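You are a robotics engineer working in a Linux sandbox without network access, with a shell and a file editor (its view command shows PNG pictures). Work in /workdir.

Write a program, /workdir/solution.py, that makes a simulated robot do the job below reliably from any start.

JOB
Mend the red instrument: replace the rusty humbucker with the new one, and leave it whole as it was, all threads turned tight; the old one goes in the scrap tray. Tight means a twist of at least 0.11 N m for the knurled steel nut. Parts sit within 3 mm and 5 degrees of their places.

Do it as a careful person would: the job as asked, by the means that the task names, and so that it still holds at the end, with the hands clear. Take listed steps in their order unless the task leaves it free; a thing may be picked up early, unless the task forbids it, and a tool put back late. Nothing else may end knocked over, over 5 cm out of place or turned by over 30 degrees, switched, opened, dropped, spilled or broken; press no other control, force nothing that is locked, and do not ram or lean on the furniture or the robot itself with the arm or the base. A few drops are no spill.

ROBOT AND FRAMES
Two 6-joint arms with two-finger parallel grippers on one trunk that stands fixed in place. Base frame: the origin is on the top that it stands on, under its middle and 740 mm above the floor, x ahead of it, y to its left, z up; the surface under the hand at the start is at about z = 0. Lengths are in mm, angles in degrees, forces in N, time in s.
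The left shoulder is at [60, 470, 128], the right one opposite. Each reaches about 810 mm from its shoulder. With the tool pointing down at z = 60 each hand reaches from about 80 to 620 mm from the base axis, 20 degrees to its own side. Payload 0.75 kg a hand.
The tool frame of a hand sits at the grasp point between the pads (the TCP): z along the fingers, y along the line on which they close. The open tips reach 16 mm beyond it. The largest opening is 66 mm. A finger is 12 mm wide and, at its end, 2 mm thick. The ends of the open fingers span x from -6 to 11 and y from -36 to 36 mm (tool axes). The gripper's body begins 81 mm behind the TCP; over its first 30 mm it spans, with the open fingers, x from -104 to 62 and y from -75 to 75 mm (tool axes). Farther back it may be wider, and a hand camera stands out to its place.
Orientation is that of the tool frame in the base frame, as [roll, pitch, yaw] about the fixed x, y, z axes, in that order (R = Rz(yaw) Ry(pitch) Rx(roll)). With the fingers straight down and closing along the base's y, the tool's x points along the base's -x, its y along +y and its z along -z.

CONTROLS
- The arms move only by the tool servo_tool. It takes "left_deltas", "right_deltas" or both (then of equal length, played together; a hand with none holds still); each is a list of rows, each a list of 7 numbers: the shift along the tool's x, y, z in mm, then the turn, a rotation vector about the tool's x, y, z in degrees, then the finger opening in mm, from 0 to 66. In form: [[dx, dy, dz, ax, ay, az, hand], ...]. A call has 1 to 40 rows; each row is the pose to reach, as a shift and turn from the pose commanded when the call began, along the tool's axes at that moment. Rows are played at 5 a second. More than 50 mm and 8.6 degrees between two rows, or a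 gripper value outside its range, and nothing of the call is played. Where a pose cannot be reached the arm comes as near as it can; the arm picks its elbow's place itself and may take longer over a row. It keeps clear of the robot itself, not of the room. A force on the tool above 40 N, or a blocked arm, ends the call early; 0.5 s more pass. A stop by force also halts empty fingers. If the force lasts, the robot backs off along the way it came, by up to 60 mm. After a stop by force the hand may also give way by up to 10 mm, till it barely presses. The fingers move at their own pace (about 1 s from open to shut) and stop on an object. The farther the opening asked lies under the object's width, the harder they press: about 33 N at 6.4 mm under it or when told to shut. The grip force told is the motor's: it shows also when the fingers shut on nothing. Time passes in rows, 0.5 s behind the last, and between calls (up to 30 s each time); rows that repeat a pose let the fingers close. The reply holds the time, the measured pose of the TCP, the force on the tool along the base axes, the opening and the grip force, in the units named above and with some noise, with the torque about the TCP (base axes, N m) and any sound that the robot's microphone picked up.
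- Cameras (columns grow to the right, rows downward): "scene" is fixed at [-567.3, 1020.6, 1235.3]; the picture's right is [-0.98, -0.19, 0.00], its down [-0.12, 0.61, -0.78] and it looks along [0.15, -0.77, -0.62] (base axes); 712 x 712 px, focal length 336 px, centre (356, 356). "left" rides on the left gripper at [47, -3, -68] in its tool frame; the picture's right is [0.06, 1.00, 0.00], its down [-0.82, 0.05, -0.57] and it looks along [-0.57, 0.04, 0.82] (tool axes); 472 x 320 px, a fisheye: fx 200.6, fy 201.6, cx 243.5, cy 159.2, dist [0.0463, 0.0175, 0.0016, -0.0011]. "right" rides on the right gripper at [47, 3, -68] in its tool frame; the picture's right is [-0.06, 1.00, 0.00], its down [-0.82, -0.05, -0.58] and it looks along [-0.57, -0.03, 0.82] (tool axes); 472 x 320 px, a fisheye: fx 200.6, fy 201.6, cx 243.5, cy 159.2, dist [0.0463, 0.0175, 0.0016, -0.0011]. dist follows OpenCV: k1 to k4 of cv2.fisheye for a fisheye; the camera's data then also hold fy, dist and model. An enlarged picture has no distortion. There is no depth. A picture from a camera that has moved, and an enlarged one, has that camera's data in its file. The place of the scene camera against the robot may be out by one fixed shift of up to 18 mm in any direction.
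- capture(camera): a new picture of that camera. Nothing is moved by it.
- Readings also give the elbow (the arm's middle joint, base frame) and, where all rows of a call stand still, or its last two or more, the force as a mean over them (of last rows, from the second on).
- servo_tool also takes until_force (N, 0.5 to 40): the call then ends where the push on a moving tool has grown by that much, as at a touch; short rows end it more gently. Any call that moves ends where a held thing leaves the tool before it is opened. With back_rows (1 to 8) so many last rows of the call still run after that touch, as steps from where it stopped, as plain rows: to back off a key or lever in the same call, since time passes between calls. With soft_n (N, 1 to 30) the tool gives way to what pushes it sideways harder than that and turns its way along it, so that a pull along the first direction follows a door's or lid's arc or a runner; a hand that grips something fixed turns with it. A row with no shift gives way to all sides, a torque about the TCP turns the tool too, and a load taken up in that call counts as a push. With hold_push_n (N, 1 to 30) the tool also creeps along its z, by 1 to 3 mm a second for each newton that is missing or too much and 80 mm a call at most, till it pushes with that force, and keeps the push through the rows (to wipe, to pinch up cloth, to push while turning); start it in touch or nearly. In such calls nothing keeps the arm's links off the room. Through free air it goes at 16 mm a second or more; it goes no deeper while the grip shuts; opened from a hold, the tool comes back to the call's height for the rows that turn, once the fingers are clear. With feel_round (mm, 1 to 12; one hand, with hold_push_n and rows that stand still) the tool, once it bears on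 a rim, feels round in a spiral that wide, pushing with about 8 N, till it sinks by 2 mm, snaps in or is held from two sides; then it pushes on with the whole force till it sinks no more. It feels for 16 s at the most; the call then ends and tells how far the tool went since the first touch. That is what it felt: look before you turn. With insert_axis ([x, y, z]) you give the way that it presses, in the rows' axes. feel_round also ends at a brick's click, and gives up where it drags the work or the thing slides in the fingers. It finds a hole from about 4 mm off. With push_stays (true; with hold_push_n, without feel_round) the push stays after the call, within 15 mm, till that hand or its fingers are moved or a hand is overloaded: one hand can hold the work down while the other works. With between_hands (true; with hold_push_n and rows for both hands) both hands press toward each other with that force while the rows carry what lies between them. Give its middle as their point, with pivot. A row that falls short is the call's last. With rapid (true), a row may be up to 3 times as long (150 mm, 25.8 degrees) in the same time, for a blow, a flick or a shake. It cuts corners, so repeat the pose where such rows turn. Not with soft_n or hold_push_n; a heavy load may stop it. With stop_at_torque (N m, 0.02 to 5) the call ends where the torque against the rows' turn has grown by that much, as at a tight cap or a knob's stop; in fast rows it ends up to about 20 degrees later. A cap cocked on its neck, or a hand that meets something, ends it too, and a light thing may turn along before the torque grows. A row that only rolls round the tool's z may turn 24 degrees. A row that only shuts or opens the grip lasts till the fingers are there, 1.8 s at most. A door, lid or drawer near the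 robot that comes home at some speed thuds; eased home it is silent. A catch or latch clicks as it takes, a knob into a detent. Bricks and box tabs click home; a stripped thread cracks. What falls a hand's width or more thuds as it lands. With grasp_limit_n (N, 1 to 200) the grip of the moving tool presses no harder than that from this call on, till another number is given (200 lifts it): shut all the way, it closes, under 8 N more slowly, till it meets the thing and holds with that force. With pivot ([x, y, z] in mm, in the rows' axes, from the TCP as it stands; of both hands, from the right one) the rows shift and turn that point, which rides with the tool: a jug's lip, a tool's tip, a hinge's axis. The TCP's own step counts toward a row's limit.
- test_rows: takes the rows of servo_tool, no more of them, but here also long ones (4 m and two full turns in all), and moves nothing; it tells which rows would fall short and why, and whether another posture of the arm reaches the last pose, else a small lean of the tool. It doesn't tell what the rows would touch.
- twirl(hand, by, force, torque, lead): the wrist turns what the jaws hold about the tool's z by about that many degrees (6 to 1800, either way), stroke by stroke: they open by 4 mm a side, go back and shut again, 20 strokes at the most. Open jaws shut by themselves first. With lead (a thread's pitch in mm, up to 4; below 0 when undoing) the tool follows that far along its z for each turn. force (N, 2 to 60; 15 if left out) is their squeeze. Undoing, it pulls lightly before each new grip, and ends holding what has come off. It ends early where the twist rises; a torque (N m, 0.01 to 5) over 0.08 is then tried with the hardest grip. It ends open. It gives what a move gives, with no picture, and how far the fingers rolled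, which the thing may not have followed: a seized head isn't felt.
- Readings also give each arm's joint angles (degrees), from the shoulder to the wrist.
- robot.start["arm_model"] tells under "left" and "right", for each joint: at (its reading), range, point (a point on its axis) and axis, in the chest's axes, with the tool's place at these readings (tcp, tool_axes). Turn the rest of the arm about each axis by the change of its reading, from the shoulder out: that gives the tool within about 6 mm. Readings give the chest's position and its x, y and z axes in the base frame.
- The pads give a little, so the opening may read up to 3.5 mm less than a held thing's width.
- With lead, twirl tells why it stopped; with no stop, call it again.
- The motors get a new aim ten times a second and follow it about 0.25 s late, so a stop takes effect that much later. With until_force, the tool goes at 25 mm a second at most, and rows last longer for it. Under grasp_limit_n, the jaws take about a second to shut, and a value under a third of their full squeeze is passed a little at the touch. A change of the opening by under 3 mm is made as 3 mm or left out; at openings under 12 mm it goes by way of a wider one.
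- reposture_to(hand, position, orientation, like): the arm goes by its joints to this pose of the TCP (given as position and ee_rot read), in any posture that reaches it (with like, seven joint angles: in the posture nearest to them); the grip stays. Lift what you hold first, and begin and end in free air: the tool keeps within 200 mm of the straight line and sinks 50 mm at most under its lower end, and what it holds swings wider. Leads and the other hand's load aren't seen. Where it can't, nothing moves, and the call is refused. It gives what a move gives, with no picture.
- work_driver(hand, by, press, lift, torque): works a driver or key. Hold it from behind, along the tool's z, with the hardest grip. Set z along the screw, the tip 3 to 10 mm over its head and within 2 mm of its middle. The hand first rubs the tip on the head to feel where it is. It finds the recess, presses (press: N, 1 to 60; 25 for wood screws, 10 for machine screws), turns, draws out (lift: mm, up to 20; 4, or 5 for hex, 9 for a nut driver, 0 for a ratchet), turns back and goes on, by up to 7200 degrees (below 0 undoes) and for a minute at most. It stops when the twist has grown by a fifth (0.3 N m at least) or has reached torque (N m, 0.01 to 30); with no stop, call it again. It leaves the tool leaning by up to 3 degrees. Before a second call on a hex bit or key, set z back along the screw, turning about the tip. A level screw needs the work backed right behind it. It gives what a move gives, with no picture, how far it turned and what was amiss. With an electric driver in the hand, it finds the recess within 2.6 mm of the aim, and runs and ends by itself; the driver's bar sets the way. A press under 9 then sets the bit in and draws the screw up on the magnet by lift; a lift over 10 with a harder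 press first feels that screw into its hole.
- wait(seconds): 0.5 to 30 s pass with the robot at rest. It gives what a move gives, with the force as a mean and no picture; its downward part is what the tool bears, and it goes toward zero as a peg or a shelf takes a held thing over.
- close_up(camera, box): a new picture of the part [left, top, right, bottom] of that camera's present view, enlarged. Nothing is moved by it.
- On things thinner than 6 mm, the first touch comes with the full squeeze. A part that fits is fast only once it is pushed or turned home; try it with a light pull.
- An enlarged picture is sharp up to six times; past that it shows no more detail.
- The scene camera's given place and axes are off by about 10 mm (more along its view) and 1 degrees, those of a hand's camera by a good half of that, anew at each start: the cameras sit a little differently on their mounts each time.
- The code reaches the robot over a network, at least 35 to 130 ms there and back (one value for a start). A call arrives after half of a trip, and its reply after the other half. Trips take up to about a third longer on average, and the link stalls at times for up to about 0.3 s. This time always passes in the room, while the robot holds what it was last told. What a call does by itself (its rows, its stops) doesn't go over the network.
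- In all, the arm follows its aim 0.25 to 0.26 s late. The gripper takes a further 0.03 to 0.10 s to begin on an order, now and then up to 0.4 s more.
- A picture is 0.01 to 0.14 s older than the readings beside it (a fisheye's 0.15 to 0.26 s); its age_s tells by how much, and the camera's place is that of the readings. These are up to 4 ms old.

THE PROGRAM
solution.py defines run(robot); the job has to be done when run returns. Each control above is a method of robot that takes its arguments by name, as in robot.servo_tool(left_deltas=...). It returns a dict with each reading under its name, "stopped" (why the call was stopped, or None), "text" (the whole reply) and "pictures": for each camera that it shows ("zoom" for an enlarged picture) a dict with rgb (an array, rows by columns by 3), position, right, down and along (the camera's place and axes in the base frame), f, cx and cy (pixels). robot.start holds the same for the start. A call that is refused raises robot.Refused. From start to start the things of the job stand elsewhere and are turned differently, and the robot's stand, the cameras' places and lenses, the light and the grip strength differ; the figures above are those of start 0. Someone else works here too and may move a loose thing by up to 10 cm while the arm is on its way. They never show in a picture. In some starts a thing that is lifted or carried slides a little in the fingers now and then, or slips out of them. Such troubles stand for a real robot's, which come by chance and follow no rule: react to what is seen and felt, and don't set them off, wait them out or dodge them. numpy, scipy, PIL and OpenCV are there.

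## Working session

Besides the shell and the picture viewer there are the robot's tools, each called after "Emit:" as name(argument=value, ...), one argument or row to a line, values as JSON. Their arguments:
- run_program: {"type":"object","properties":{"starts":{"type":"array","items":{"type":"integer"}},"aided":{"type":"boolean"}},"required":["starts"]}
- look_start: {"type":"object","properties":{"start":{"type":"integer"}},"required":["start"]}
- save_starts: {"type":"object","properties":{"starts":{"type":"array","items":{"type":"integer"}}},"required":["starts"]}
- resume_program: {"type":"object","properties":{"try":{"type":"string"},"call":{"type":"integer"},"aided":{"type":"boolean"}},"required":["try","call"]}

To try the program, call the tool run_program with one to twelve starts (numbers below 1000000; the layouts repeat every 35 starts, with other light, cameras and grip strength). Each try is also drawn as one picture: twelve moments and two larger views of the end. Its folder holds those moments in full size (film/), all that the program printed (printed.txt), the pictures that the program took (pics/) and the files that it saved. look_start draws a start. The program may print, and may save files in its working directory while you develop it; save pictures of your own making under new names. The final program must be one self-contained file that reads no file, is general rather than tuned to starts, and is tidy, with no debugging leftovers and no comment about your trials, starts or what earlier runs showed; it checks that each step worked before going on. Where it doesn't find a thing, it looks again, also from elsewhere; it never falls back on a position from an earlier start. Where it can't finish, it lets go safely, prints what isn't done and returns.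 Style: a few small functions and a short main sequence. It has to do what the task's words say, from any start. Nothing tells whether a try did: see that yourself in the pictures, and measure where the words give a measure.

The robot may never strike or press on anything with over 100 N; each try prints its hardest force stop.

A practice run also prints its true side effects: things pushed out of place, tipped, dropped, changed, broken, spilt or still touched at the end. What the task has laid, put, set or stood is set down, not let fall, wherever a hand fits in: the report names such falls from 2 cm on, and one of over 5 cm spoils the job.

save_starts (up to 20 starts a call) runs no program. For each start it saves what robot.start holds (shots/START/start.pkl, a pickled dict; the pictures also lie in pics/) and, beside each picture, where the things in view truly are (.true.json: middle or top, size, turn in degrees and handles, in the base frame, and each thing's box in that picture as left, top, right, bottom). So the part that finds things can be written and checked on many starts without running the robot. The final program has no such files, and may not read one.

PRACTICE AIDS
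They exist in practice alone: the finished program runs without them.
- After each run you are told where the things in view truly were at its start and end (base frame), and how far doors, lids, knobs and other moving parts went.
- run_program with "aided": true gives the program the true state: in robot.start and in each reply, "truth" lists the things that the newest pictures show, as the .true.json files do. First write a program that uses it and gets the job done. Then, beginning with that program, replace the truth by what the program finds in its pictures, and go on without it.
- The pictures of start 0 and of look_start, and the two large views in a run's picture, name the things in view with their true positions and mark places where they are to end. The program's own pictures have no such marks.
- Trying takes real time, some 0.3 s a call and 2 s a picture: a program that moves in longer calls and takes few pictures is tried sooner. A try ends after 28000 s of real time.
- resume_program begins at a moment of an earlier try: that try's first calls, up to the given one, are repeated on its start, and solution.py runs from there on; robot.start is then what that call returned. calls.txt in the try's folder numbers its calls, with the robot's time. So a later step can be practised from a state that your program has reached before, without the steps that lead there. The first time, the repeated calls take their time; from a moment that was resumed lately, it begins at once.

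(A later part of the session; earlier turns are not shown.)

```bash
cd /workdir && cat build.sh && cat dev/a_geo.py
```

```text
#!/bin/bash
# build.sh [STOP step]
cd /workdir; cat dev/a_geo.py dev/b_hand.py dev/c_model.py dev/d_find.py dev/e_job.py dev/z_debug.py > solution.py
[ -n "$1" ] && echo "STOP = ('$1',)" >> solution.py
python3 -c "exec(open('solution.py').read())"
"""Replace the rusty humbucker of the red guitar body with the new one.

The arms' readings are off by millimetres and degrees, so every fine step is
aimed by fitting known outlines (fingers, plate, body, parts) to hand-camera
pictures. Poses are 4x4 matrices; lengths are mm and angles degrees.
"""
from dataclasses import dataclass, replace
from itertools import product

import cv2
import numpy as np
from numpy.linalg import inv, norm
from scipy.ndimage import gaussian_filter1d
from scipy.spatial.transform import Rotation


class Failed(Exception):
    """A step that could not be completed."""


class Lost(Failed):
    """A loose part is not where it should be, or has left the fingers."""


class Blocked(Failed):
    """A hand has met something on its way."""


# ---------------------------------------------------------------- geometry

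def pose(R=np.eye(3), p=(0, 0, 0)):
    M = np.eye(4)
    M[:3, :3], M[:3, 3] = R, p
    return M


def shift(x=0.0, y=0.0, z=0.0):
    return pose(p=(x, y, z))


def spin(x=0.0, y=0.0, z=0.0):
    return pose(Rotation.from_rotvec((x, y, z), degrees=True).as_matrix())


def rotvec(M):
    return Rotation.from_matrix(M[:3, :3]).as_rotvec(degrees=True)


def apply(M, X):
    return np.asarray(X, float) @ M[:3, :3].T + M[:3, 3]


def unit(v):
    return v / (norm(v, axis=-1, keepdims=True) + 1e-12)


def nudge(x, pivot):
    """The motion that turns by x[3:] about pivot and then shifts by x[:3]."""
    return shift(*(pivot + x[:3])) @ spin(*x[3:]) @ shift(*-pivot)


def offset(A, B):
    """Shift and turn, along the common frame's axes, that lead from pose A to pose B."""
    return np.r_[B[:3, 3] - A[:3, 3], rotvec(B @ inv(A))]


def moved(A, x):
    return nudge(np.asarray(x, float), A[:3, 3]) @ A


def heading(M):
    return np.degrees(np.arctan2(M[1, 1], M[0, 1])) - 90


def wrap(angle, period=360):
    return (angle + period / 2) % period - period / 2


def ramp(v, zero, one):
    return np.clip((v - zero) / (one - zero), 0, 1)


def down(point, yaw=0.0):
    """Tool pose with the fingers straight down; at yaw 0 the camera looks along +x."""
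    return shift(*point) @ spin(z=yaw) @ spin(y=180)


# ---------------------------------------------------------------- fitting outlines to pictures

def camera_pose(pic):
    axes = np.c_[pic["right"], pic["down"], pic["along"]]
    return pose(Rotation.from_matrix(axes).as_matrix(), pic["position"])


def pixels(lens, v):
    """Where points, given in the camera's frame, lie in its picture."""
    if "dist" not in lens:
        return v[..., :2] / np.maximum(v[..., 2:], 1) * lens["f"] + (lens["cx"], lens["cy"])
    angle = np.arctan2(norm(v[..., :2], axis=-1), v[..., 2])[..., None]
    bent = angle * np.polyval([*lens["dist"][::-1], 1], angle ** 2)
    return unit(v[..., :2]) * bent * (lens["f"], lens["fy"]) + (lens["cx"], lens["cy"])


class View:
    """A picture with the pose of its camera and a mask of what the hand hides."""

    def __init__(self, pic, camera):
        self.lens, self.camera = pic, camera
        self.rgb = pic["rgb"].astype(np.float32)
        self.hidden = np.zeros(self.rgb.shape[:2], np.uint8)

    def project(self, X):
        return pixels(self.lens, apply(inv(self.camera), X))

    def hide(self, X, margin=4):
        hull = cv2.convexHull(self.project(X).clip(-9999, 9999).astype(np.int32))
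        cv2.fillConvexPoly(self.hidden, hull, 1)
        cv2.polylines(self.hidden, [hull], True, 1, 2 * margin)

    def shows(self, X):
        uv = self.project(X)
        inside = ((uv > 3) & (uv < np.array(self.hidden.shape[::-1]) - 4)).all(-1)
        inside &= apply(inv(self.camera), X)[..., 2] > 20
        u, v = np.moveaxis(np.where(inside[..., None], uv, 0).astype(int), -1, 0)
        return inside & (self.hidden[v, u] == 0)

    def colours(self, X):
        """Colours at a 2-D array of points; black where they are not shown."""
        rgb = cv2.remap(self.rgb, self.project(X).astype(np.float32), None, cv2.INTER_LINEAR)
        return rgb * self.shows(X)[..., None]


def colour_steps(rgb, uv, normal, reach, tone):
    """Offsets and weights of the four likeliest edges along each normal."""
    step = 0.5 if reach < 10 else 1.0
    s = np.arange(-reach - 4, reach + 4.01, step)
    line = (uv[:, None] + normal[:, None] * s[:, None]).astype(np.float32)
    side = (normal[:, None, ::-1] * (1, -1)).astype(np.float32)
    profile = sum(cv2.remap(rgb, line + k * side, None, cv2.INTER_LINEAR, borderMode=cv2.BORDER_REPLICATE)
                  for k in (-1, 0, 1)) / 3
    slope = norm(gaussian_filter1d(profile, 0.8 / step, axis=1, order=1), axis=2) / step
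    m = int(3 / step)
    a, b, c = slope[:, m - 1:-m - 1], slope[:, m:-m], slope[:, m + 1:1 - m]
    weight = ((b > a) & (b >= c)) * ramp(b, 2, 8) * tone(profile[:, :-2 * m], profile[:, 2 * m:])
    place = s[m:-m] + step * np.clip(0.5 * (a - c) / np.minimum(a - 2 * b + c, -1e-6), -0.5, 0.5)
    best = np.argsort(-weight * (1 + b / 200), 1)[:, :4]
    return np.take_along_axis(place, best, 1), np.take_along_axis(weight, best, 1)


def measure(views, model, M, pivot, reach):
    """Edges near the model's outline, and how they move with the model's pose."""
    found = [(np.zeros((0, 6)), np.zeros((0, 4)), np.zeros((0, 4)))]
    for view in views:
        for X, along, tone in model(apply(inv(M), view.camera[:3, 3]), view):
            X, along = apply(M, X), along @ M[:3, :3].T
            shown = view.shows(X)
            if not shown.any():
                continue
            X, along = X[shown], along[shown]
            v, uv = apply(inv(view.camera), X), view.project(X)
            normal = unit(view.project(X + 0.05 * along) - uv)[:, ::-1] * (-1, 1)
            g = np.c_[normal, -(normal * v[:, :2]).sum(1) / v[:, 2]] * view.lens["f"] / v[:, 2:]
            g = g @ view.camera[:3, :3].T
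            found.append((np.c_[g, np.radians(np.cross(X - pivot, g))],
                          *colour_steps(view.rgb, uv, normal, reach, tone)))
    return [np.concatenate(part) for part in zip(*found)]


def fit(views, model, M, pivot, sigma, reach, least=30):
    """Adjust the model's pose M until its outline lies on the pictures' edges.

    model(eye, view) lists edges as (points, directions, tone), with the inside
    on their left; sigma is the doubt about M (shift, turn about pivot) and reach
    the first search range in pixels. Returns the pose and the share of the
    visible outline that was matched.
    """
    pivot, total = np.asarray(pivot, float), np.zeros(6)
    prior = np.diag(1 / np.square(sigma))
    rng = np.random.default_rng(0)
    for reach in [r for r in (80, 50, 25, 12, 5) if r <= reach] + [2]:
        J, place, weight = measure(views, model, nudge(total, pivot) @ M, pivot + total[:3], reach)
        if len(J) < least:
            return M, 0.0
        spread = inv(prior + J.T @ J / len(J) / (reach / 4) ** 2)
        x = rng.multivariate_normal(np.zeros(6), spread, 40 if reach > 2 else 1)
        x[0] = 0
        for width in np.geomspace(reach / 4, max(reach / 10, 0.4), 10):
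            miss = place - (x @ J.T)[..., None]
            share = weight * np.exp(-0.5 * (miss / width) ** 2)
            support = share.sum(2) + 0.05
            share /= support[..., None] * (3 * width) ** 2
            pull = (share * miss).sum(2) @ J - (total + x) @ prior
            x += np.linalg.solve((J.T * share.sum(2)[:, None]) @ J + prior, pull[..., None])[..., 0]
        best = np.argmax(np.log(support).sum(1) / 9 - 0.5 * ((total + x) ** 2 @ prior).sum(1))
        total += x[best]
    return nudge(total, pivot) @ M, ((abs(miss[best]) < 1.2) & (weight > 0.2)).any(1).mean()


def polyline(P, spacing, closed=True, trim=0.0):
    """Sample points and directions along a line through the points P."""
    P = np.asarray(P, float)
    X, along = [], []
    for a, b in zip(P, np.roll(P, -1, 0) if closed else P[1:]):
        d, length = unit(b - a), norm(b - a) - 2 * trim
        n = max(round(length / spacing), 1)
        X += [a + d * (trim + length * (k + 0.5) / n) for k in range(n)]
        along += [d] * n
    return np.array(X), np.array(along)


def at_height(P, z):
    return np.c_[P, np.full(len(P), z)]


def circle(centre, radius, n=36):
    a = np.linspace(0, 2 * np.pi, n, endpoint=False)
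    return centre + radius * np.c_[np.cos(a), np.sin(a), 0 * a], np.c_[-np.sin(a), np.cos(a), 0 * a]


def rectangle(x0, x1, y0, y1, z=0.0, spacing=2.0, trim=2.0):
    return polyline(at_height([(x0, y0), (x1, y0), (x1, y1), (x0, y1)], z), spacing, trim=trim)


def prism(rim, low, high, eye):
    """The silhouette of an upright prism as it is seen from above."""
    X, along = rim
    return np.c_[X[:, :2], np.where(np.cross(along, eye - X)[:, 2] < 0, low, high)], along


def arc(centre, radius, eye, side, n=48):
    """The part of a circle on the eye's side (1) or on the far side (-1)."""
    X, along = circle(centre, radius, n)
    keep = side * np.cross(unit(eye - X), along)[:, 2] > 0.05
    return X[keep], along[keep]


def box(x, y, z):
    return np.array([(a, b, c) for a in x for b in y for c in z], float)


# Tones: how well the colours inside and outside of an edge suit it.

def dark_tone(a, b):
    return ramp(a.max(-1), 95, 65) * ramp(b.max(-1) - a.max(-1), 8, 30)


def creamy(c):
    r, g, b = np.moveaxis(c + 1, -1, 0)
    return ramp(g / r, 0.8, 0.88) * ramp(g, 60, 90) * ramp(g / b, 0.9, 0.96)


def reddish(c):
    return ramp(c[..., 0] / (c[..., 1:].max(-1) + 8), 1.25, 1.7)


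def yellowish(c):
    r, g, b = np.moveaxis(c + 1, -1, 0)
    return ramp(b / g, 0.62, 0.45) * ramp(g / r, 0.55, 0.65)


def metallic(c):
    return c.min(-1) / (c.max(-1) + 1) - 0.5 * c.max(-1) / 255


def yellow_tone(a, b):
    return ramp(yellowish(a) - yellowish(b), 0.1, 0.5)


def cream_tone(a, b):
    return creamy(a) * (0.3 + 0.7 * ramp(a[..., 1] - b[..., 1], 10, 40))


def silver_tone(a, b):
    return light_tone(a, b) * ramp(a[..., 1] / (a[..., 0] + 1), 0.8, 0.9)


def on_red_tone(a, b):
    return np.maximum(ramp(reddish(b) - reddish(a), 0.2, 0.6), 0.5 * ramp(b.min(-1) - a.max(-1), 20, 60))


def light_tone(a, b):
    return ramp(a[..., 1] - b[..., 1], 8, 30)


def shade_tone(a, b):
    return light_tone(b, a)


def any_tone(a, b):
    return np.ones(a.shape[:-1])
```

```bash
cd /workdir && cat dev/b_hand.py
```

```text
# ---------------------------------------------------------------- the hands

TIP = 16.0                                          # fingertips beyond the TCP
CLEAR = 120.0                                       # the fingertips' height for travel
FINGER = np.array([[11.74, 10.53, -4], [7.7, 1.47, 16.6], [7.84, -0.06, 16],
                   [-1.97, -0.12, 15.9], [-9.25, 1.9, -4]])   # as the hand's camera sees it
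KNUCKLE = box((-30, 17), (6, 80), (-38,))
FRICTION = np.array([0.11, 0.78, 0.42, 0.15, 0.22, 0.17])     # how far it holds each joint back
JOINTS = [0, 1, 3, 4, 5, 6]


def both_sides(points, gap):
    points = points + (0, gap / 2, 0)
    return points, (points * (1, -1, 1))[::-1]


def fingers_model(eye, view):
    return [(*polyline(line, 0.8, closed=False, trim=0.6), dark_tone) for line in both_sides(FINGER, view.gap)]


def hand_shape(gap):
    """Points on the fingers' flanks and on the gripper's body, in the tool frame."""
    flank = [box((-2 - 0.37 * h, 7.8 + 0.19 * h), (0, 2 + 0.44 * h), (TIP - h,)) for h in range(0, 80, 4)]
    return np.concatenate([*both_sides(np.concatenate(flank), gap), box((-104, -20, 62), (-75, 0, 75), (-81,))])


class Arm:
    """One arm, with the sag and friction of its joints allowed for."""

    part = held = None                                         # what it holds, and where in the tool frame

    def __init__(self, robot, side):
        self.robot, self.side, self.team = robot, side, [self]
        start = robot.start
        arm = start["arm_model"][side]
        chest = pose(np.array(start["chest axes"]).T, start["chest position"])
        self.rest = np.array(arm["at"])[JOINTS]
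        self.limits = np.array(arm["range"])[JOINTS]
        self.pivots = apply(chest, arm["point"])[JOINTS]
        self.axes = unit(np.array(arm["axis"])[JOINTS]) @ chest[:3, :3].T
        self.tool = chest @ pose(Rotation.from_matrix(np.array(arm["tool_axes"]).T).as_matrix(), arm["tcp"])
        self.note(start)
        self.error = np.zeros(6)                               # true pose minus reading
        self.doubt = 1.0                                       # about that: 0 just after a fix, 1 with none
        self.aim, self.opening = self.read, 66.0               # as commanded last
        self.sag = np.array([0, -0.5, 0, 0, 0, 0.0])           # how far weight holds each joint back
        self.friction, self.tuned_at = FRICTION, np.full(6, np.inf)

    def note(self, reply):
        self.readings = {name.removeprefix(self.side + "_"): value for name, value in reply.items()}
        turn = Rotation.from_euler("xyz", self.readings["ee_rot"], degrees=True)
        self.read = pose(turn.as_matrix(), self.readings["position"])
        self.joints = np.array(self.readings["joint angles"])[JOINTS]
        self.gap = self.readings["finger_gap"]

    def call(self, control, **arguments):
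        reply = control(**arguments)
        for arm in self.team:
            arm.note(reply)
        return reply

    @property
    def pose(self):
        return moved(self.read, self.error)

    def reading_for(self, goal):
        return pose(spin(*-self.error[3:])[:3, :3] @ goal[:3, :3], goal[:3, 3] - self.error[:3])

    def forward(self, q):
        """Tool pose and Jacobian at the joint angles q."""
        M, axes, pivots = np.eye(4), [], []
        for axis, pivot, angle in zip(self.axes, self.pivots, q - self.rest):
            axes.append(M[:3, :3] @ axis)
            pivots.append(apply(M, pivot))
            M = M @ nudge(np.r_[0, 0, 0, axis * angle], pivot)
        M = M @ self.tool
        return M, np.r_[np.radians(np.cross(axes, M[:3, 3] - pivots)).T, np.transpose(axes)]

    def solve(self, read, q=None, margin=0.0):
        """Joint angles that give this reading, or None where it is out of reach."""
        q = np.array(self.joints if q is None else q, float)
        for _ in range(40):
            M, J = self.forward(q)
            step = np.linalg.lstsq(J, offset(M, read), rcond=1e-6)[0]
            q += step / max(1, abs(step).max() / 12)
            if abs(step).max() < 1e-3:
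                q[5] = wrap(q[5])
                return q if ((q > self.limits[:, 0] + margin) & (q < self.limits[:, 1] - margin)).all() else None
        return None

    def rows(self, aims):
        return {f"{self.side}_deltas": [[*map(float, (*M[:3, 3], *rotvec(M), self.opening))]
                                        for M in inv(self.aim) @ np.array(aims)]}

    def can_reach(self, goal):
        """Whether the arm gets to the goal from above, clear of the robot's own body."""
        way = [self.reading_for(M) for M in (raised(goal), goal @ shift(z=-60), goal @ shift(z=4))]
        if any(self.solve(M, margin=6) is None for M in way):
            return False
        return "every row is in reach" in self.robot.test_rows(**self.rows(way))["text"]

    def play(self, aims, opening=None, **options):
        """Command these poses, one a row; returns the reply."""
        self.opening = self.opening if opening is None else opening
        before = self.read
        reply = self.call(self.robot.servo_tool, **self.rows(aims), **options)
        self.aim, way = aims[-1], offset(before, self.read)
        self.doubt = min(1.0, self.doubt + norm(way[:3]) / 300 + norm(way[3:]) / 900)
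        if reply["stopped"] or "hold_push_n" in options or "out of reach" in reply["text"]:
            self.anchor()
        if self.part and self.gap < self.part.width - 2.5:
            lost, self.part = self.part, None
            lost.pose = self.pose @ self.held
            raise Lost(f"the {lost.name} slipped out of the fingers")
        if reply["stopped"] and not options:
            raise Blocked(f"the {self.side} hand met something on its way")
        return reply

    def strain(self):
        """The joint angles, and how far the command pulls at each joint beyond its weight."""
        q, aimed = self.solve(self.read), self.solve(self.aim)
        return (self.joints, np.zeros(6)) if q is None or aimed is None else (q, aimed - q - self.sag)

    def relaxed(self):
        """A command that holds the arm where it is, with no joint about to slip."""
        q, strain = self.strain()
        return self.forward(q + self.sag + strain.clip(-0.3 * self.friction, 0.3 * self.friction))[0]

    def anchor(self):
        """Command afresh the pose that leaves the arm where it is, free of strain."""
        self.aim = self.forward(self.strain()[0] + self.sag)[0]
        angles = Rotation.from_matrix(self.aim[:3, :3]).as_euler("xyz", degrees=True)
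        try:
            self.call(self.robot.reposture_to, hand=self.side, position=self.aim[:3, 3].tolist(),
                      orientation=angles.tolist(), like=self.readings["joint angles"])
        except self.robot.Refused:
            self.aim = self.read

    def tune(self):
        """In free air: swing each joint to and fro to learn its sag and friction in this posture."""
        self.anchor()
        q, swing, lags = self.solve(self.aim), (3 * FRICTION + 2) * (1, -1, 1, 1, 1, 1), []
        for steps in 2 * [(0.3, 0.6, 1, 1), (0.7, 0.4, 0, 0)]:
            self.play([self.forward(q + k * swing)[0] for k in steps])
            lags.append(self.strain()[1] + self.sag)
        felt = (np.mean(lags[::2], 0) - np.mean(lags[1::2], 0)) / 2 * np.sign(swing)
        self.friction = np.clip((FRICTION + 2 * felt) / 3, 0.8 * FRICTION, 1.6 * FRICTION)
        self.sag, self.tuned_at = np.mean(lags, 0), q

    def move(self, goal, opening=None, pace=30.0, insist=False, **options):
        """One straight move; False if it ended at a touch."""
        target, friction = self.reading_for(goal), self.friction
        way = offset(self.read, target)
        (q0, strain), q1 = self.strain(), self.solve(target)
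        near = self.solve(moved(target, -way * min(1, 8 / (norm(way) + 1e-9))), q1)
        if q1 is None or near is None:
            raise Failed(f"the {self.side} hand cannot reach {goal[:3, 3].round()}")
        if abs(q1[5] - q0[5]) > 120:
            self.roll(q1[5])
            return self.move(goal, opening, pace, **options)
        sense = np.sign(q1 - near) * (abs(q1 - near) > friction / 4)
        lead = np.where(sense, sense * np.clip(sense * strain * insist, friction, 1.6 * friction),
                        strain.clip(-0.3 * friction, 0.3 * friction))
        end = self.forward(q1 + self.sag + lead)[0]
        first = moved(self.read, offset(target, end)) if norm(way[:3]) < 60 else self.aim
        way = offset(first, end)
        n = int(np.ceil(max(norm(way[:3]) / pace, norm(way[3:]) / 6, 1)))
        aims = [moved(first, way * min(k / n, 1)) for k in range(n + 2)]
        for k in range(0, len(aims), 40):
            if self.play(aims[k:k + 40], opening, **options)["stopped"]:
                return False
        if not options:
            q = self.strain()[0]
            self.sag += 0.3 * (sense * (q - q0) > 2 * friction) * np.clip(q1 - q, -friction, friction)
        return True

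    def feel(self, goal, force):
        """Move slowly toward the goal; False if something stands in the way."""
        for _ in range(3):
            before = self.pose
            if self.move(goal, pace=4, until_force=force):
                return True
            if norm(offset(before, self.pose)[:3]) < 2:
                break
        return False

    def reach(self, goal, within=(0.8, 1.5), point=(0, 0, TIP)):
        """Move gently, and correct until a point of the tool lies within (sideways, height) of its goal."""
        if not self.feel(goal, 14):
            raise Blocked(f"the {self.side} hand met something on its way")
        for _ in range(12):
            miss = offset(self.pose @ shift(*point), goal @ shift(*point))
            if norm(miss[:2]) < within[0] and abs(miss[2]) < within[1]:
                return
            J = self.forward(self.joints)[1]
            J_point = J + np.r_[np.radians(np.cross(J[3:].T, self.pose[:3, :3] @ point)).T, 0 * J[3:]]
            across = abs(unit(J[:3, 0]) @ miss[:3])
            used = np.ones(6)
            if norm(miss) < 5:                      # joints move in jerks: leave alone those that are right
                used[1] = abs(np.linalg.solve(J_point, miss)[1]) > 0.4
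                if across < 0.5 * within[0]:
                    used[[0, 3, 5]] = 0
                elif norm(miss[:2]) ** 2 - across ** 2 < (0.5 * within[0]) ** 2 and abs(miss[2]) < within[1]:
                    used[[1, 2, 4]] = 0
            weights = np.array([1, 1, 1, 0.3, 0.3, 0.3])
            dq = np.linalg.lstsq(J_point * used * weights[:, None], miss * weights, rcond=1e-6)[0]
            self.move(moved(self.pose, J @ dq), pace=4, insist=True)

    def travel(self, goal, opening=None):
        """Go to a pose by way of the free air over everything on the bench."""
        if norm(offset(self.pose, goal) * (1, 1, 0, 1, 1, 1)) > 20:
            self.rise()
            self.move(raised(goal), opening)
            if abs(self.joints - self.tuned_at)[1:3].max() > 30 and self.pose[0, 3] > 190:
                self.tune()
        self.move(goal, opening, pace=15)

    def rise(self):
        if raised(self.pose)[2, 3] > self.pose[2, 3] + 5:
            self.move(raised(self.pose), pace=15)

    def press(self, force, seconds=1.0, **options):
        """Bear down with this force."""
        return self.play([self.aim] * round(5 * seconds), hold_push_n=force, **options)

    def grip(self, opening):
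        self.play([self.relaxed()] * 2, opening)
        return self.gap

    def roll(self, to, rise=0.0):
        """Turn the last joint alone to this angle."""
        by, start = self.joints[5] - to, self.relaxed()
        n = max(int(np.ceil(abs(by) / 23)), 1)
        self.play([start @ shift(z=-rise * k / n) @ spin(z=by * k / n) for k in range(n + 1)])

    def twist(self, samples):
        """The torque about the upright, as a mean."""
        values = [self.readings["wrist_torque"][2]]
        for _ in range(samples - 1):
            self.call(self.robot.wait, seconds=0.5)
            values.append(self.readings["wrist_torque"][2])
        return np.mean(values)


def raised(M):
    """The tool pose M, lifted to the height for travel."""
    return shift(z=max(0.0, CLEAR - apply(M, (0, 0, TIP))[2])) @ M


class Hand(Arm):
    """An arm with its camera, by which it corrects its own pose and finds parts."""

    def __init__(self, robot, side):
        super().__init__(robot, side)
        self.lens = robot.start["pictures"][side]
        self.mount = inv(self.read) @ camera_pose(self.lens)   # the camera as the robot reports it
        self.eye = self.mount                                  # the camera as it really sits

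    def picture(self, low, high, subject=None):
        """A sharp picture of this part of the view, with the fingers and their load masked."""
        pic = self.robot.close_up(camera=self.side, box=[int(v) for v in (*low, *high)])["pictures"]["zoom"]
        self.read = camera_pose(pic) @ inv(self.mount)
        view = View(pic, self.pose @ self.eye)
        view.gap = self.gap
        for finger in both_sides(np.r_[FINGER, KNUCKLE], self.gap):
            view.hide(apply(self.pose, finger))
        if self.part and self.part is not subject:
            view.hide(apply(self.pose @ self.held, self.part.hull))
        return view

    def look(self, points, margin, subject=None):
        uv = pixels(self.lens, apply(inv(self.pose @ self.eye), points))
        size = np.array(self.lens["rgb"].shape[1::-1])
        middle = np.clip((uv.min(0) + uv.max(0)) / 2, 50, size - 50)
        half = np.minimum(np.minimum(middle, size - middle), np.clip(np.ptp(uv, axis=0).max() / 2 + margin, 30, 130))
        return self.picture(middle - half, middle + half, subject)

    def look_around(self):
        return [self.picture((left, 10), (left + 230, 240)) for left in (20, 225)]

    def calibrate(self):
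        """Find how the camera really sits, from the fingers at two openings."""
        views = []
        for opening in (24.0, 66.0):
            self.grip(opening)
            views.append(self.look(apply(self.pose, np.concatenate(both_sides(FINGER, self.gap))), 30))
            views[-1].camera = self.mount
            views[-1].hidden[:] = 0
        M, share = fit(views, fingers_model, np.eye(4), self.mount[:3, 3], (6, 5, 6, 0.5, 0.5, 0.5), 80)
        if share > 0.7:
            self.eye = inv(M) @ self.mount
        return share > 0.7

    def fix(self, model, M, views=None):
        """Correct the hand's pose by pictures of a model that is known to stand at M."""
        views = views or self.look_around()
        for doubt in sorted({self.doubt, 1.0}):
            sigma = np.r_[[1 + 9 * doubt] * 3, [0.4 + 4 * doubt] * 3]
            seen, share = fit(views, model, M, self.pose[:3, 3], sigma, 12 + 70 * doubt, least=110)
            if share > 0.65:
                correction = M @ inv(seen)
                self.error, self.doubt = offset(self.read, correction @ self.pose), 0.0
                for view in views:
                    view.camera = correction @ view.camera
                return True
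        return False

    def see(self, part, M, doubt, tilt=3.0):
        """The pose of a part that lies within about doubt mm of M, or None."""
        hull = apply(M, part.hull)
        distance = norm(hull.mean(0) - (self.pose @ self.eye)[:3, 3])
        view = self.look(hull, 8 + 400 * doubt / distance, part)
        sigma = (doubt, doubt, doubt, tilt, tilt, 0.01 if part.round else 1 + doubt)
        seen, share = fit([view], part.model, M, hull.mean(0), sigma, 12 + 3 * doubt * view.lens["f"] / distance)
        return seen if share > part.share else None

    def see_held(self, watcher=None):
        """Find again how the held part sits in the fingers."""
        for doubt, tilt in ((2, 3), (6, 12)):
            seen = (watcher or self).see(self.part, self.pose @ self.held, doubt, tilt)
            if seen is not None:
                self.held = inv(self.pose) @ seen
                return True
        return False
```

```bash
cd /workdir && cat dev/c_model.py dev/d_find.py
```

```text
# ---------------------------------------------------------------- shapes of the instrument and its parts
# The instrument's frame has its origin on the bench under the humbucker, x toward
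# the thumb rest and y toward the neck pocket. A loose part's origin is under its middle.

BODY_TOP, PLATE_TOP, BUSH_TOP, KNOB_SEAT, SHAFT_TOP = 50.0, 52.0, 61.0, 62.0, 73.2
PLATE = at_height([
    (94.0, -25.0), (94.9, -21.0), (94.4, -9.2), (91.9, 12.4), (89.5, 24.1), (87.2, 27.5), (80.0, 31.0),
    (66.7, 34.9), (55.1, 37.3), (45.3, 37.9), (-13.9, 38.1), (-37.5, 40.2), (-44.5, 44.1), (-52.8, 60.0),
    (-60.9, 86.4), (-66.9, 101.0), (-71.1, 105.1), (-80.9, 105.5), (-96.4, 102.8), (-107.6, 99.2),
    (-111.8, 95.2), (-117.2, 80.4), (-122.8, 59.4), (-126.3, 44.0), (-127.4, 34.3), (-127.4, 14.5),
    (-126.6, -15.0), (-125.6, -30.8), (-124.0, -36.5), (-119.5, -40.4), (-110.2, -43.7), (-100.4, -45.4),
    (-88.6, -45.8), (15.9, -46.2), (55.4, -45.6), (67.1, -44.5), (78.2, -40.0), (88.9, -31.2)], PLATE_TOP)
BODY = at_height([
    (-75, 139), (-104, 122), (-122, 94), (-131, 38), (-130, -44), (-145, -94), (-150, -150), (-144, -186),
    (-122, -230), (-102, -244), (54, -244), (100, -220), (131, -190), (138, -130), (130, -14), (120, 14),
    (96, 34), (14, 50), (9, 99), (-31, 108)], BODY_TOP)
CLAMPS = [rectangle(*sides, 66, trim=0)[0] for sides in ((-43, -23, -274, -228), (-127, -85, -77, -57), (85, 132, -112, -92))]
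POSTS = np.array([(-89.0, 78.0), (-96.0, 28.0), (-100.0, -20.0)])
CAVITY = rectangle(-43.35, 43.35, -19.6, 19.4, BODY_TOP)
PICKUP_SEAT = shift(z=36)
PICKUP_RIM = rectangle(-34.8, 34.8, -18.8, 18.8, trim=5)
POLES = [circle((10.19 * (k - 2.5), y, 26.64), 2.56, 12) for k in range(6) for y in (-9.19, 9.19)]
POLES = [np.concatenate(part) for part in zip(*POLES)]
PLATE_EDGES = (*polyline(PLATE, 2.0), cream_tone)


def plate_model(eye, view):
    return [PLATE_EDGES, *[(*circle((*post, PLATE_TOP), 5.23, 24), shade_tone) for post in POSTS]]


def body_model(eye, view):
    """Bridge pickup, bridge and neck pocket."""
    return [(*rectangle(-34.1, 34.5, -115.4, -78.2, 60.3), silver_tone),
            (*rectangle(-39.9, 39.6, -177.5, -138.2, 53.3), silver_tone),
            (*polyline(at_height([(-30.1, 100), (-30.1, 46.6), (10, 46.6)], BODY_TOP), 2, False, 2), on_red_tone)]


def posts_model(eye, view):
    return [(*circle((*POSTS[2], BUSH_TOP), 2.95, 16), shade_tone),
            *[(*circle((*post, SHAFT_TOP), 2, 16), any_tone) for post in POSTS[:2]]]


def closed_model(eye, view):
    return body_model(eye, view) + [PLATE_EDGES]


def open_model(eye, view):
    return body_model(eye, view) + posts_model(eye, view) + [(*CAVITY, any_tone)]


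def pickup_model(eye, view, tone):
    X, along = prism(PICKUP_RIM, 0, 25.9, eye)
    return [(*POLES, tone), (X[X[:, 2] > 0], along[X[:, 2] > 0], any_tone)]


def new_model(eye, view):
    return pickup_model(eye, view, light_tone)


def rusty_model(eye, view):
    return pickup_model(eye, view, shade_tone)


def nut_model(eye, view):
    return [(*circle((0, 0, 8), 5.0, 36), any_tone), (*circle((0, 0, 8), 8.22, 48), any_tone),
            (*arc((0, 0, 0.34), 8.56, eye, 1), any_tone)]


def knob_model(eye, view):
    return [(*circle((0, 0, 14.5), 10.13, 60), any_tone), (*arc((0, 0, 0), 10.35, eye, 1), any_tone)]


def tray_model(eye, view):
    X, along = prism(rectangle(-65, 65, -65, 65, spacing=3, trim=12), 0, 30, eye)
    return [(X, along, yellow_tone)]


def cylinder(radius, height):
    return np.r_[circle((0, 0, 0), radius, 12)[0], circle((0, 0, height), radius, 12)[0]]


@dataclass(eq=False)
class Part:
    """A loose part: how it looks, how it is held, and where it was seen last."""
    name: str
    model: object                   # its edges, for fitting
    hull: np.ndarray                # points that enclose it
    likeness: object                # how much a colour speaks for it
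    turns: tuple                    # the turns about the upright that leave it looking the same
    width: float = 0.0              # the opening that reads when it is held
    grasp: np.ndarray = None        # the tool's pose on it
    slide: float = 0.0              # how far along it the fingers may also take it
    share: float = 0.6              # so much of its outline must be seen
    outline: np.ndarray = None      # its footprint, if that is not the hull's
    pose: np.ndarray = None

    @property
    def round(self):
        return len(self.turns) > 4

    @property
    def top(self):
        return self.hull[:, 2].max()

    @property
    def footprint(self):
        points = (self.hull if self.outline is None else self.outline)[:, :2].astype(np.float32)
        return cv2.convexHull(points)[:, 0] if self.outline is None else points


ANY_TURN = tuple(range(-180, 180, 30))
PICKUP_HULL = np.r_[box((-35, 35), (-19, 19), (0, 26.6)), box((-43, 43), (-7, 7), (0, 3))]
NEW = Part("new humbucker", new_model, PICKUP_HULL, metallic, (0, 180), 37.4, down((0, 0, 17.5 + TIP)), 24)
RUSTY = replace(NEW, name="rusty humbucker", model=rusty_model)
NUT = Part("nut", nut_model, cylinder(8.8, 8), metallic, ANY_TURN, 16.0, down((0, 0, 2 + TIP)), share=0.55)
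KNOB = Part("knob", knob_model, cylinder(10.5, 18), metallic, ANY_TURN, 20.0, down((0, 0, 4 + TIP)))
TRAY = Part("scrap tray", tray_model, box((-65, 65), (-65, 65), (0, 30)), yellowish, (0, 90, 180, 270))
THUMB_REST = shift(65.5, 4, 56.5) @ spin(x=-25) @ down((0, 0, TIP), -90)
COVER = Part("scratch plate", plate_model, PLATE, creamy, (0,), 11.2, THUMB_REST, outline=PLATE)


# ---------------------------------------------------------------- finding things on the bench

CELL = 2.0                          # of the map of the bench within the arms' reach
GRID = np.stack(np.meshgrid(np.arange(0, 680, CELL), np.arange(-600, 600, CELL), indexing="ij"), -1)


def cells(points):
    return np.round((np.asarray(points)[..., :2] - GRID[0, 0]) / CELL).astype(np.int32)[..., ::-1]


def covered(outlines):
    """The map's cells that lie inside of these outlines."""
    mask = np.zeros(GRID.shape[:2], np.uint8)
    for outline in outlines:
        cv2.fillPoly(mask, [cells(outline)], 1)
    return mask > 0


def top_view(views, height):
    """The pictures as one map, with what they show taken to lie at this height; black where unseen."""
    X = np.dstack([GRID, np.broadcast_to(height, GRID.shape[:2])])
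    rgb = np.zeros(X.shape, np.float32)
    for view in views:
        rgb = np.where(rgb.any(-1, keepdims=True), rgb, view.colours(X))
    return rgb


def likely_places(rgb, part, allowed, count):
    """Where, and how turned, the part's footprint stands out most from its surroundings."""
    seen = rgb.any(-1).astype(np.float32)
    likeness = part.likeness(rgb) * seen
    half = int(norm(part.footprint, axis=1).max() / CELL) + 8
    yaws = [0] if part.round else np.arange(0, 360 / len(part.turns), 10)
    scores = []
    for yaw in yaws:
        inside = np.zeros((2 * half + 1,) * 2, np.float32)
        outline = apply(spin(z=yaw), at_height(part.footprint, 0))[:, 1::-1] / CELL + half
        cv2.fillPoly(inside, [np.round(16 * outline).astype(np.int32)], 1, shift=4)
        ring = cv2.dilate(inside, np.ones((11, 11))) - cv2.dilate(inside, np.ones((3, 3)))
        (a, shown), (b, around) = [[cv2.filter2D(m, -1, k / k.sum(), borderType=cv2.BORDER_CONSTANT)
                                    for m in (likeness, seen)] for k in (inside, ring)]
        scores.append((a / (shown + 0.01) - b / (around + 0.01)) * ramp(shown, 0.4, 0.9) * (around > 0.3))
    best, score = np.argmax(scores, 0), np.max(scores, 0) * allowed
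    for _ in range(count):
        cell = np.unravel_index(score.argmax(), score.shape)
        if score[cell] < 0.05:
            return
        yield shift(*GRID[cell]) @ spin(z=yaws[best[cell]])
        score[norm(GRID - GRID[cell], axis=-1) < 0.7 * half * CELL] = 0


def lookouts(hand, near):
    """Poses from which the hand's camera sees the bench round a point, then farther off."""
    side = 1 if hand.side == "left" else -1
    for dx, dy, lean in ((0, 0, 20), (-90, 40, 35), (110, -40, 0), (-40, -130, 25), (0, 130, 10), (110, 130, 0)):
        x, y = np.clip(near[0] + dx, 240, 380), side * np.clip(side * near[1] + dy, -10, 420)
        yield down((x, y, 200)) @ spin(y=-lean)


def clearance(points, obstacles):
    """How far the points stay from upright obstacles, each given by the outline of its top."""
    room = np.inf
    for outline in obstacles:
        polygon = outline[:, :2].astype(np.float32)
        for x, y, _ in points[points[:, 2] < outline[0, 2] + 1]:
            room = min(room, -cv2.pointPolygonTest(polygon, (x, y), True))
    return room


def grasps(part):
    """Ways to take a loose part, the plainest first: (awkwardness, turn, the tool's pose on it)."""
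    found = []
    slides = np.unique(np.linspace(-part.slide, part.slide, 5))
    rolls = (0, 11, -11, 22, -22) if part.slide else (0,)
    for turn, slide, pitch, roll in product(part.turns, slides, range(-45, 46, 15), rolls):
        tips = apply(part.grasp, (0, 0, TIP))
        grasp = shift(x=slide) @ nudge(np.r_[0, 0, 0, roll, 0, 0], tips) @ part.grasp
        grasp = grasp @ nudge(np.r_[0, 0, 0, 0, pitch, 0], np.array([0, 0, TIP]))
        lowest = apply(grasp, hand_shape(part.width + 12))[:, 2].min() - part.hull[:, 2].min()
        if lowest > -6:
            cost = abs(slide) / 12 + abs(pitch) / 12 + abs(roll) / 4
            cost += abs(wrap(heading(part.pose @ spin(z=turn) @ grasp))) / 200
            found.append((cost, turn, shift(z=max(0, 1.9 - lowest)) @ grasp))
    return sorted(found, key=lambda way: way[0])
```

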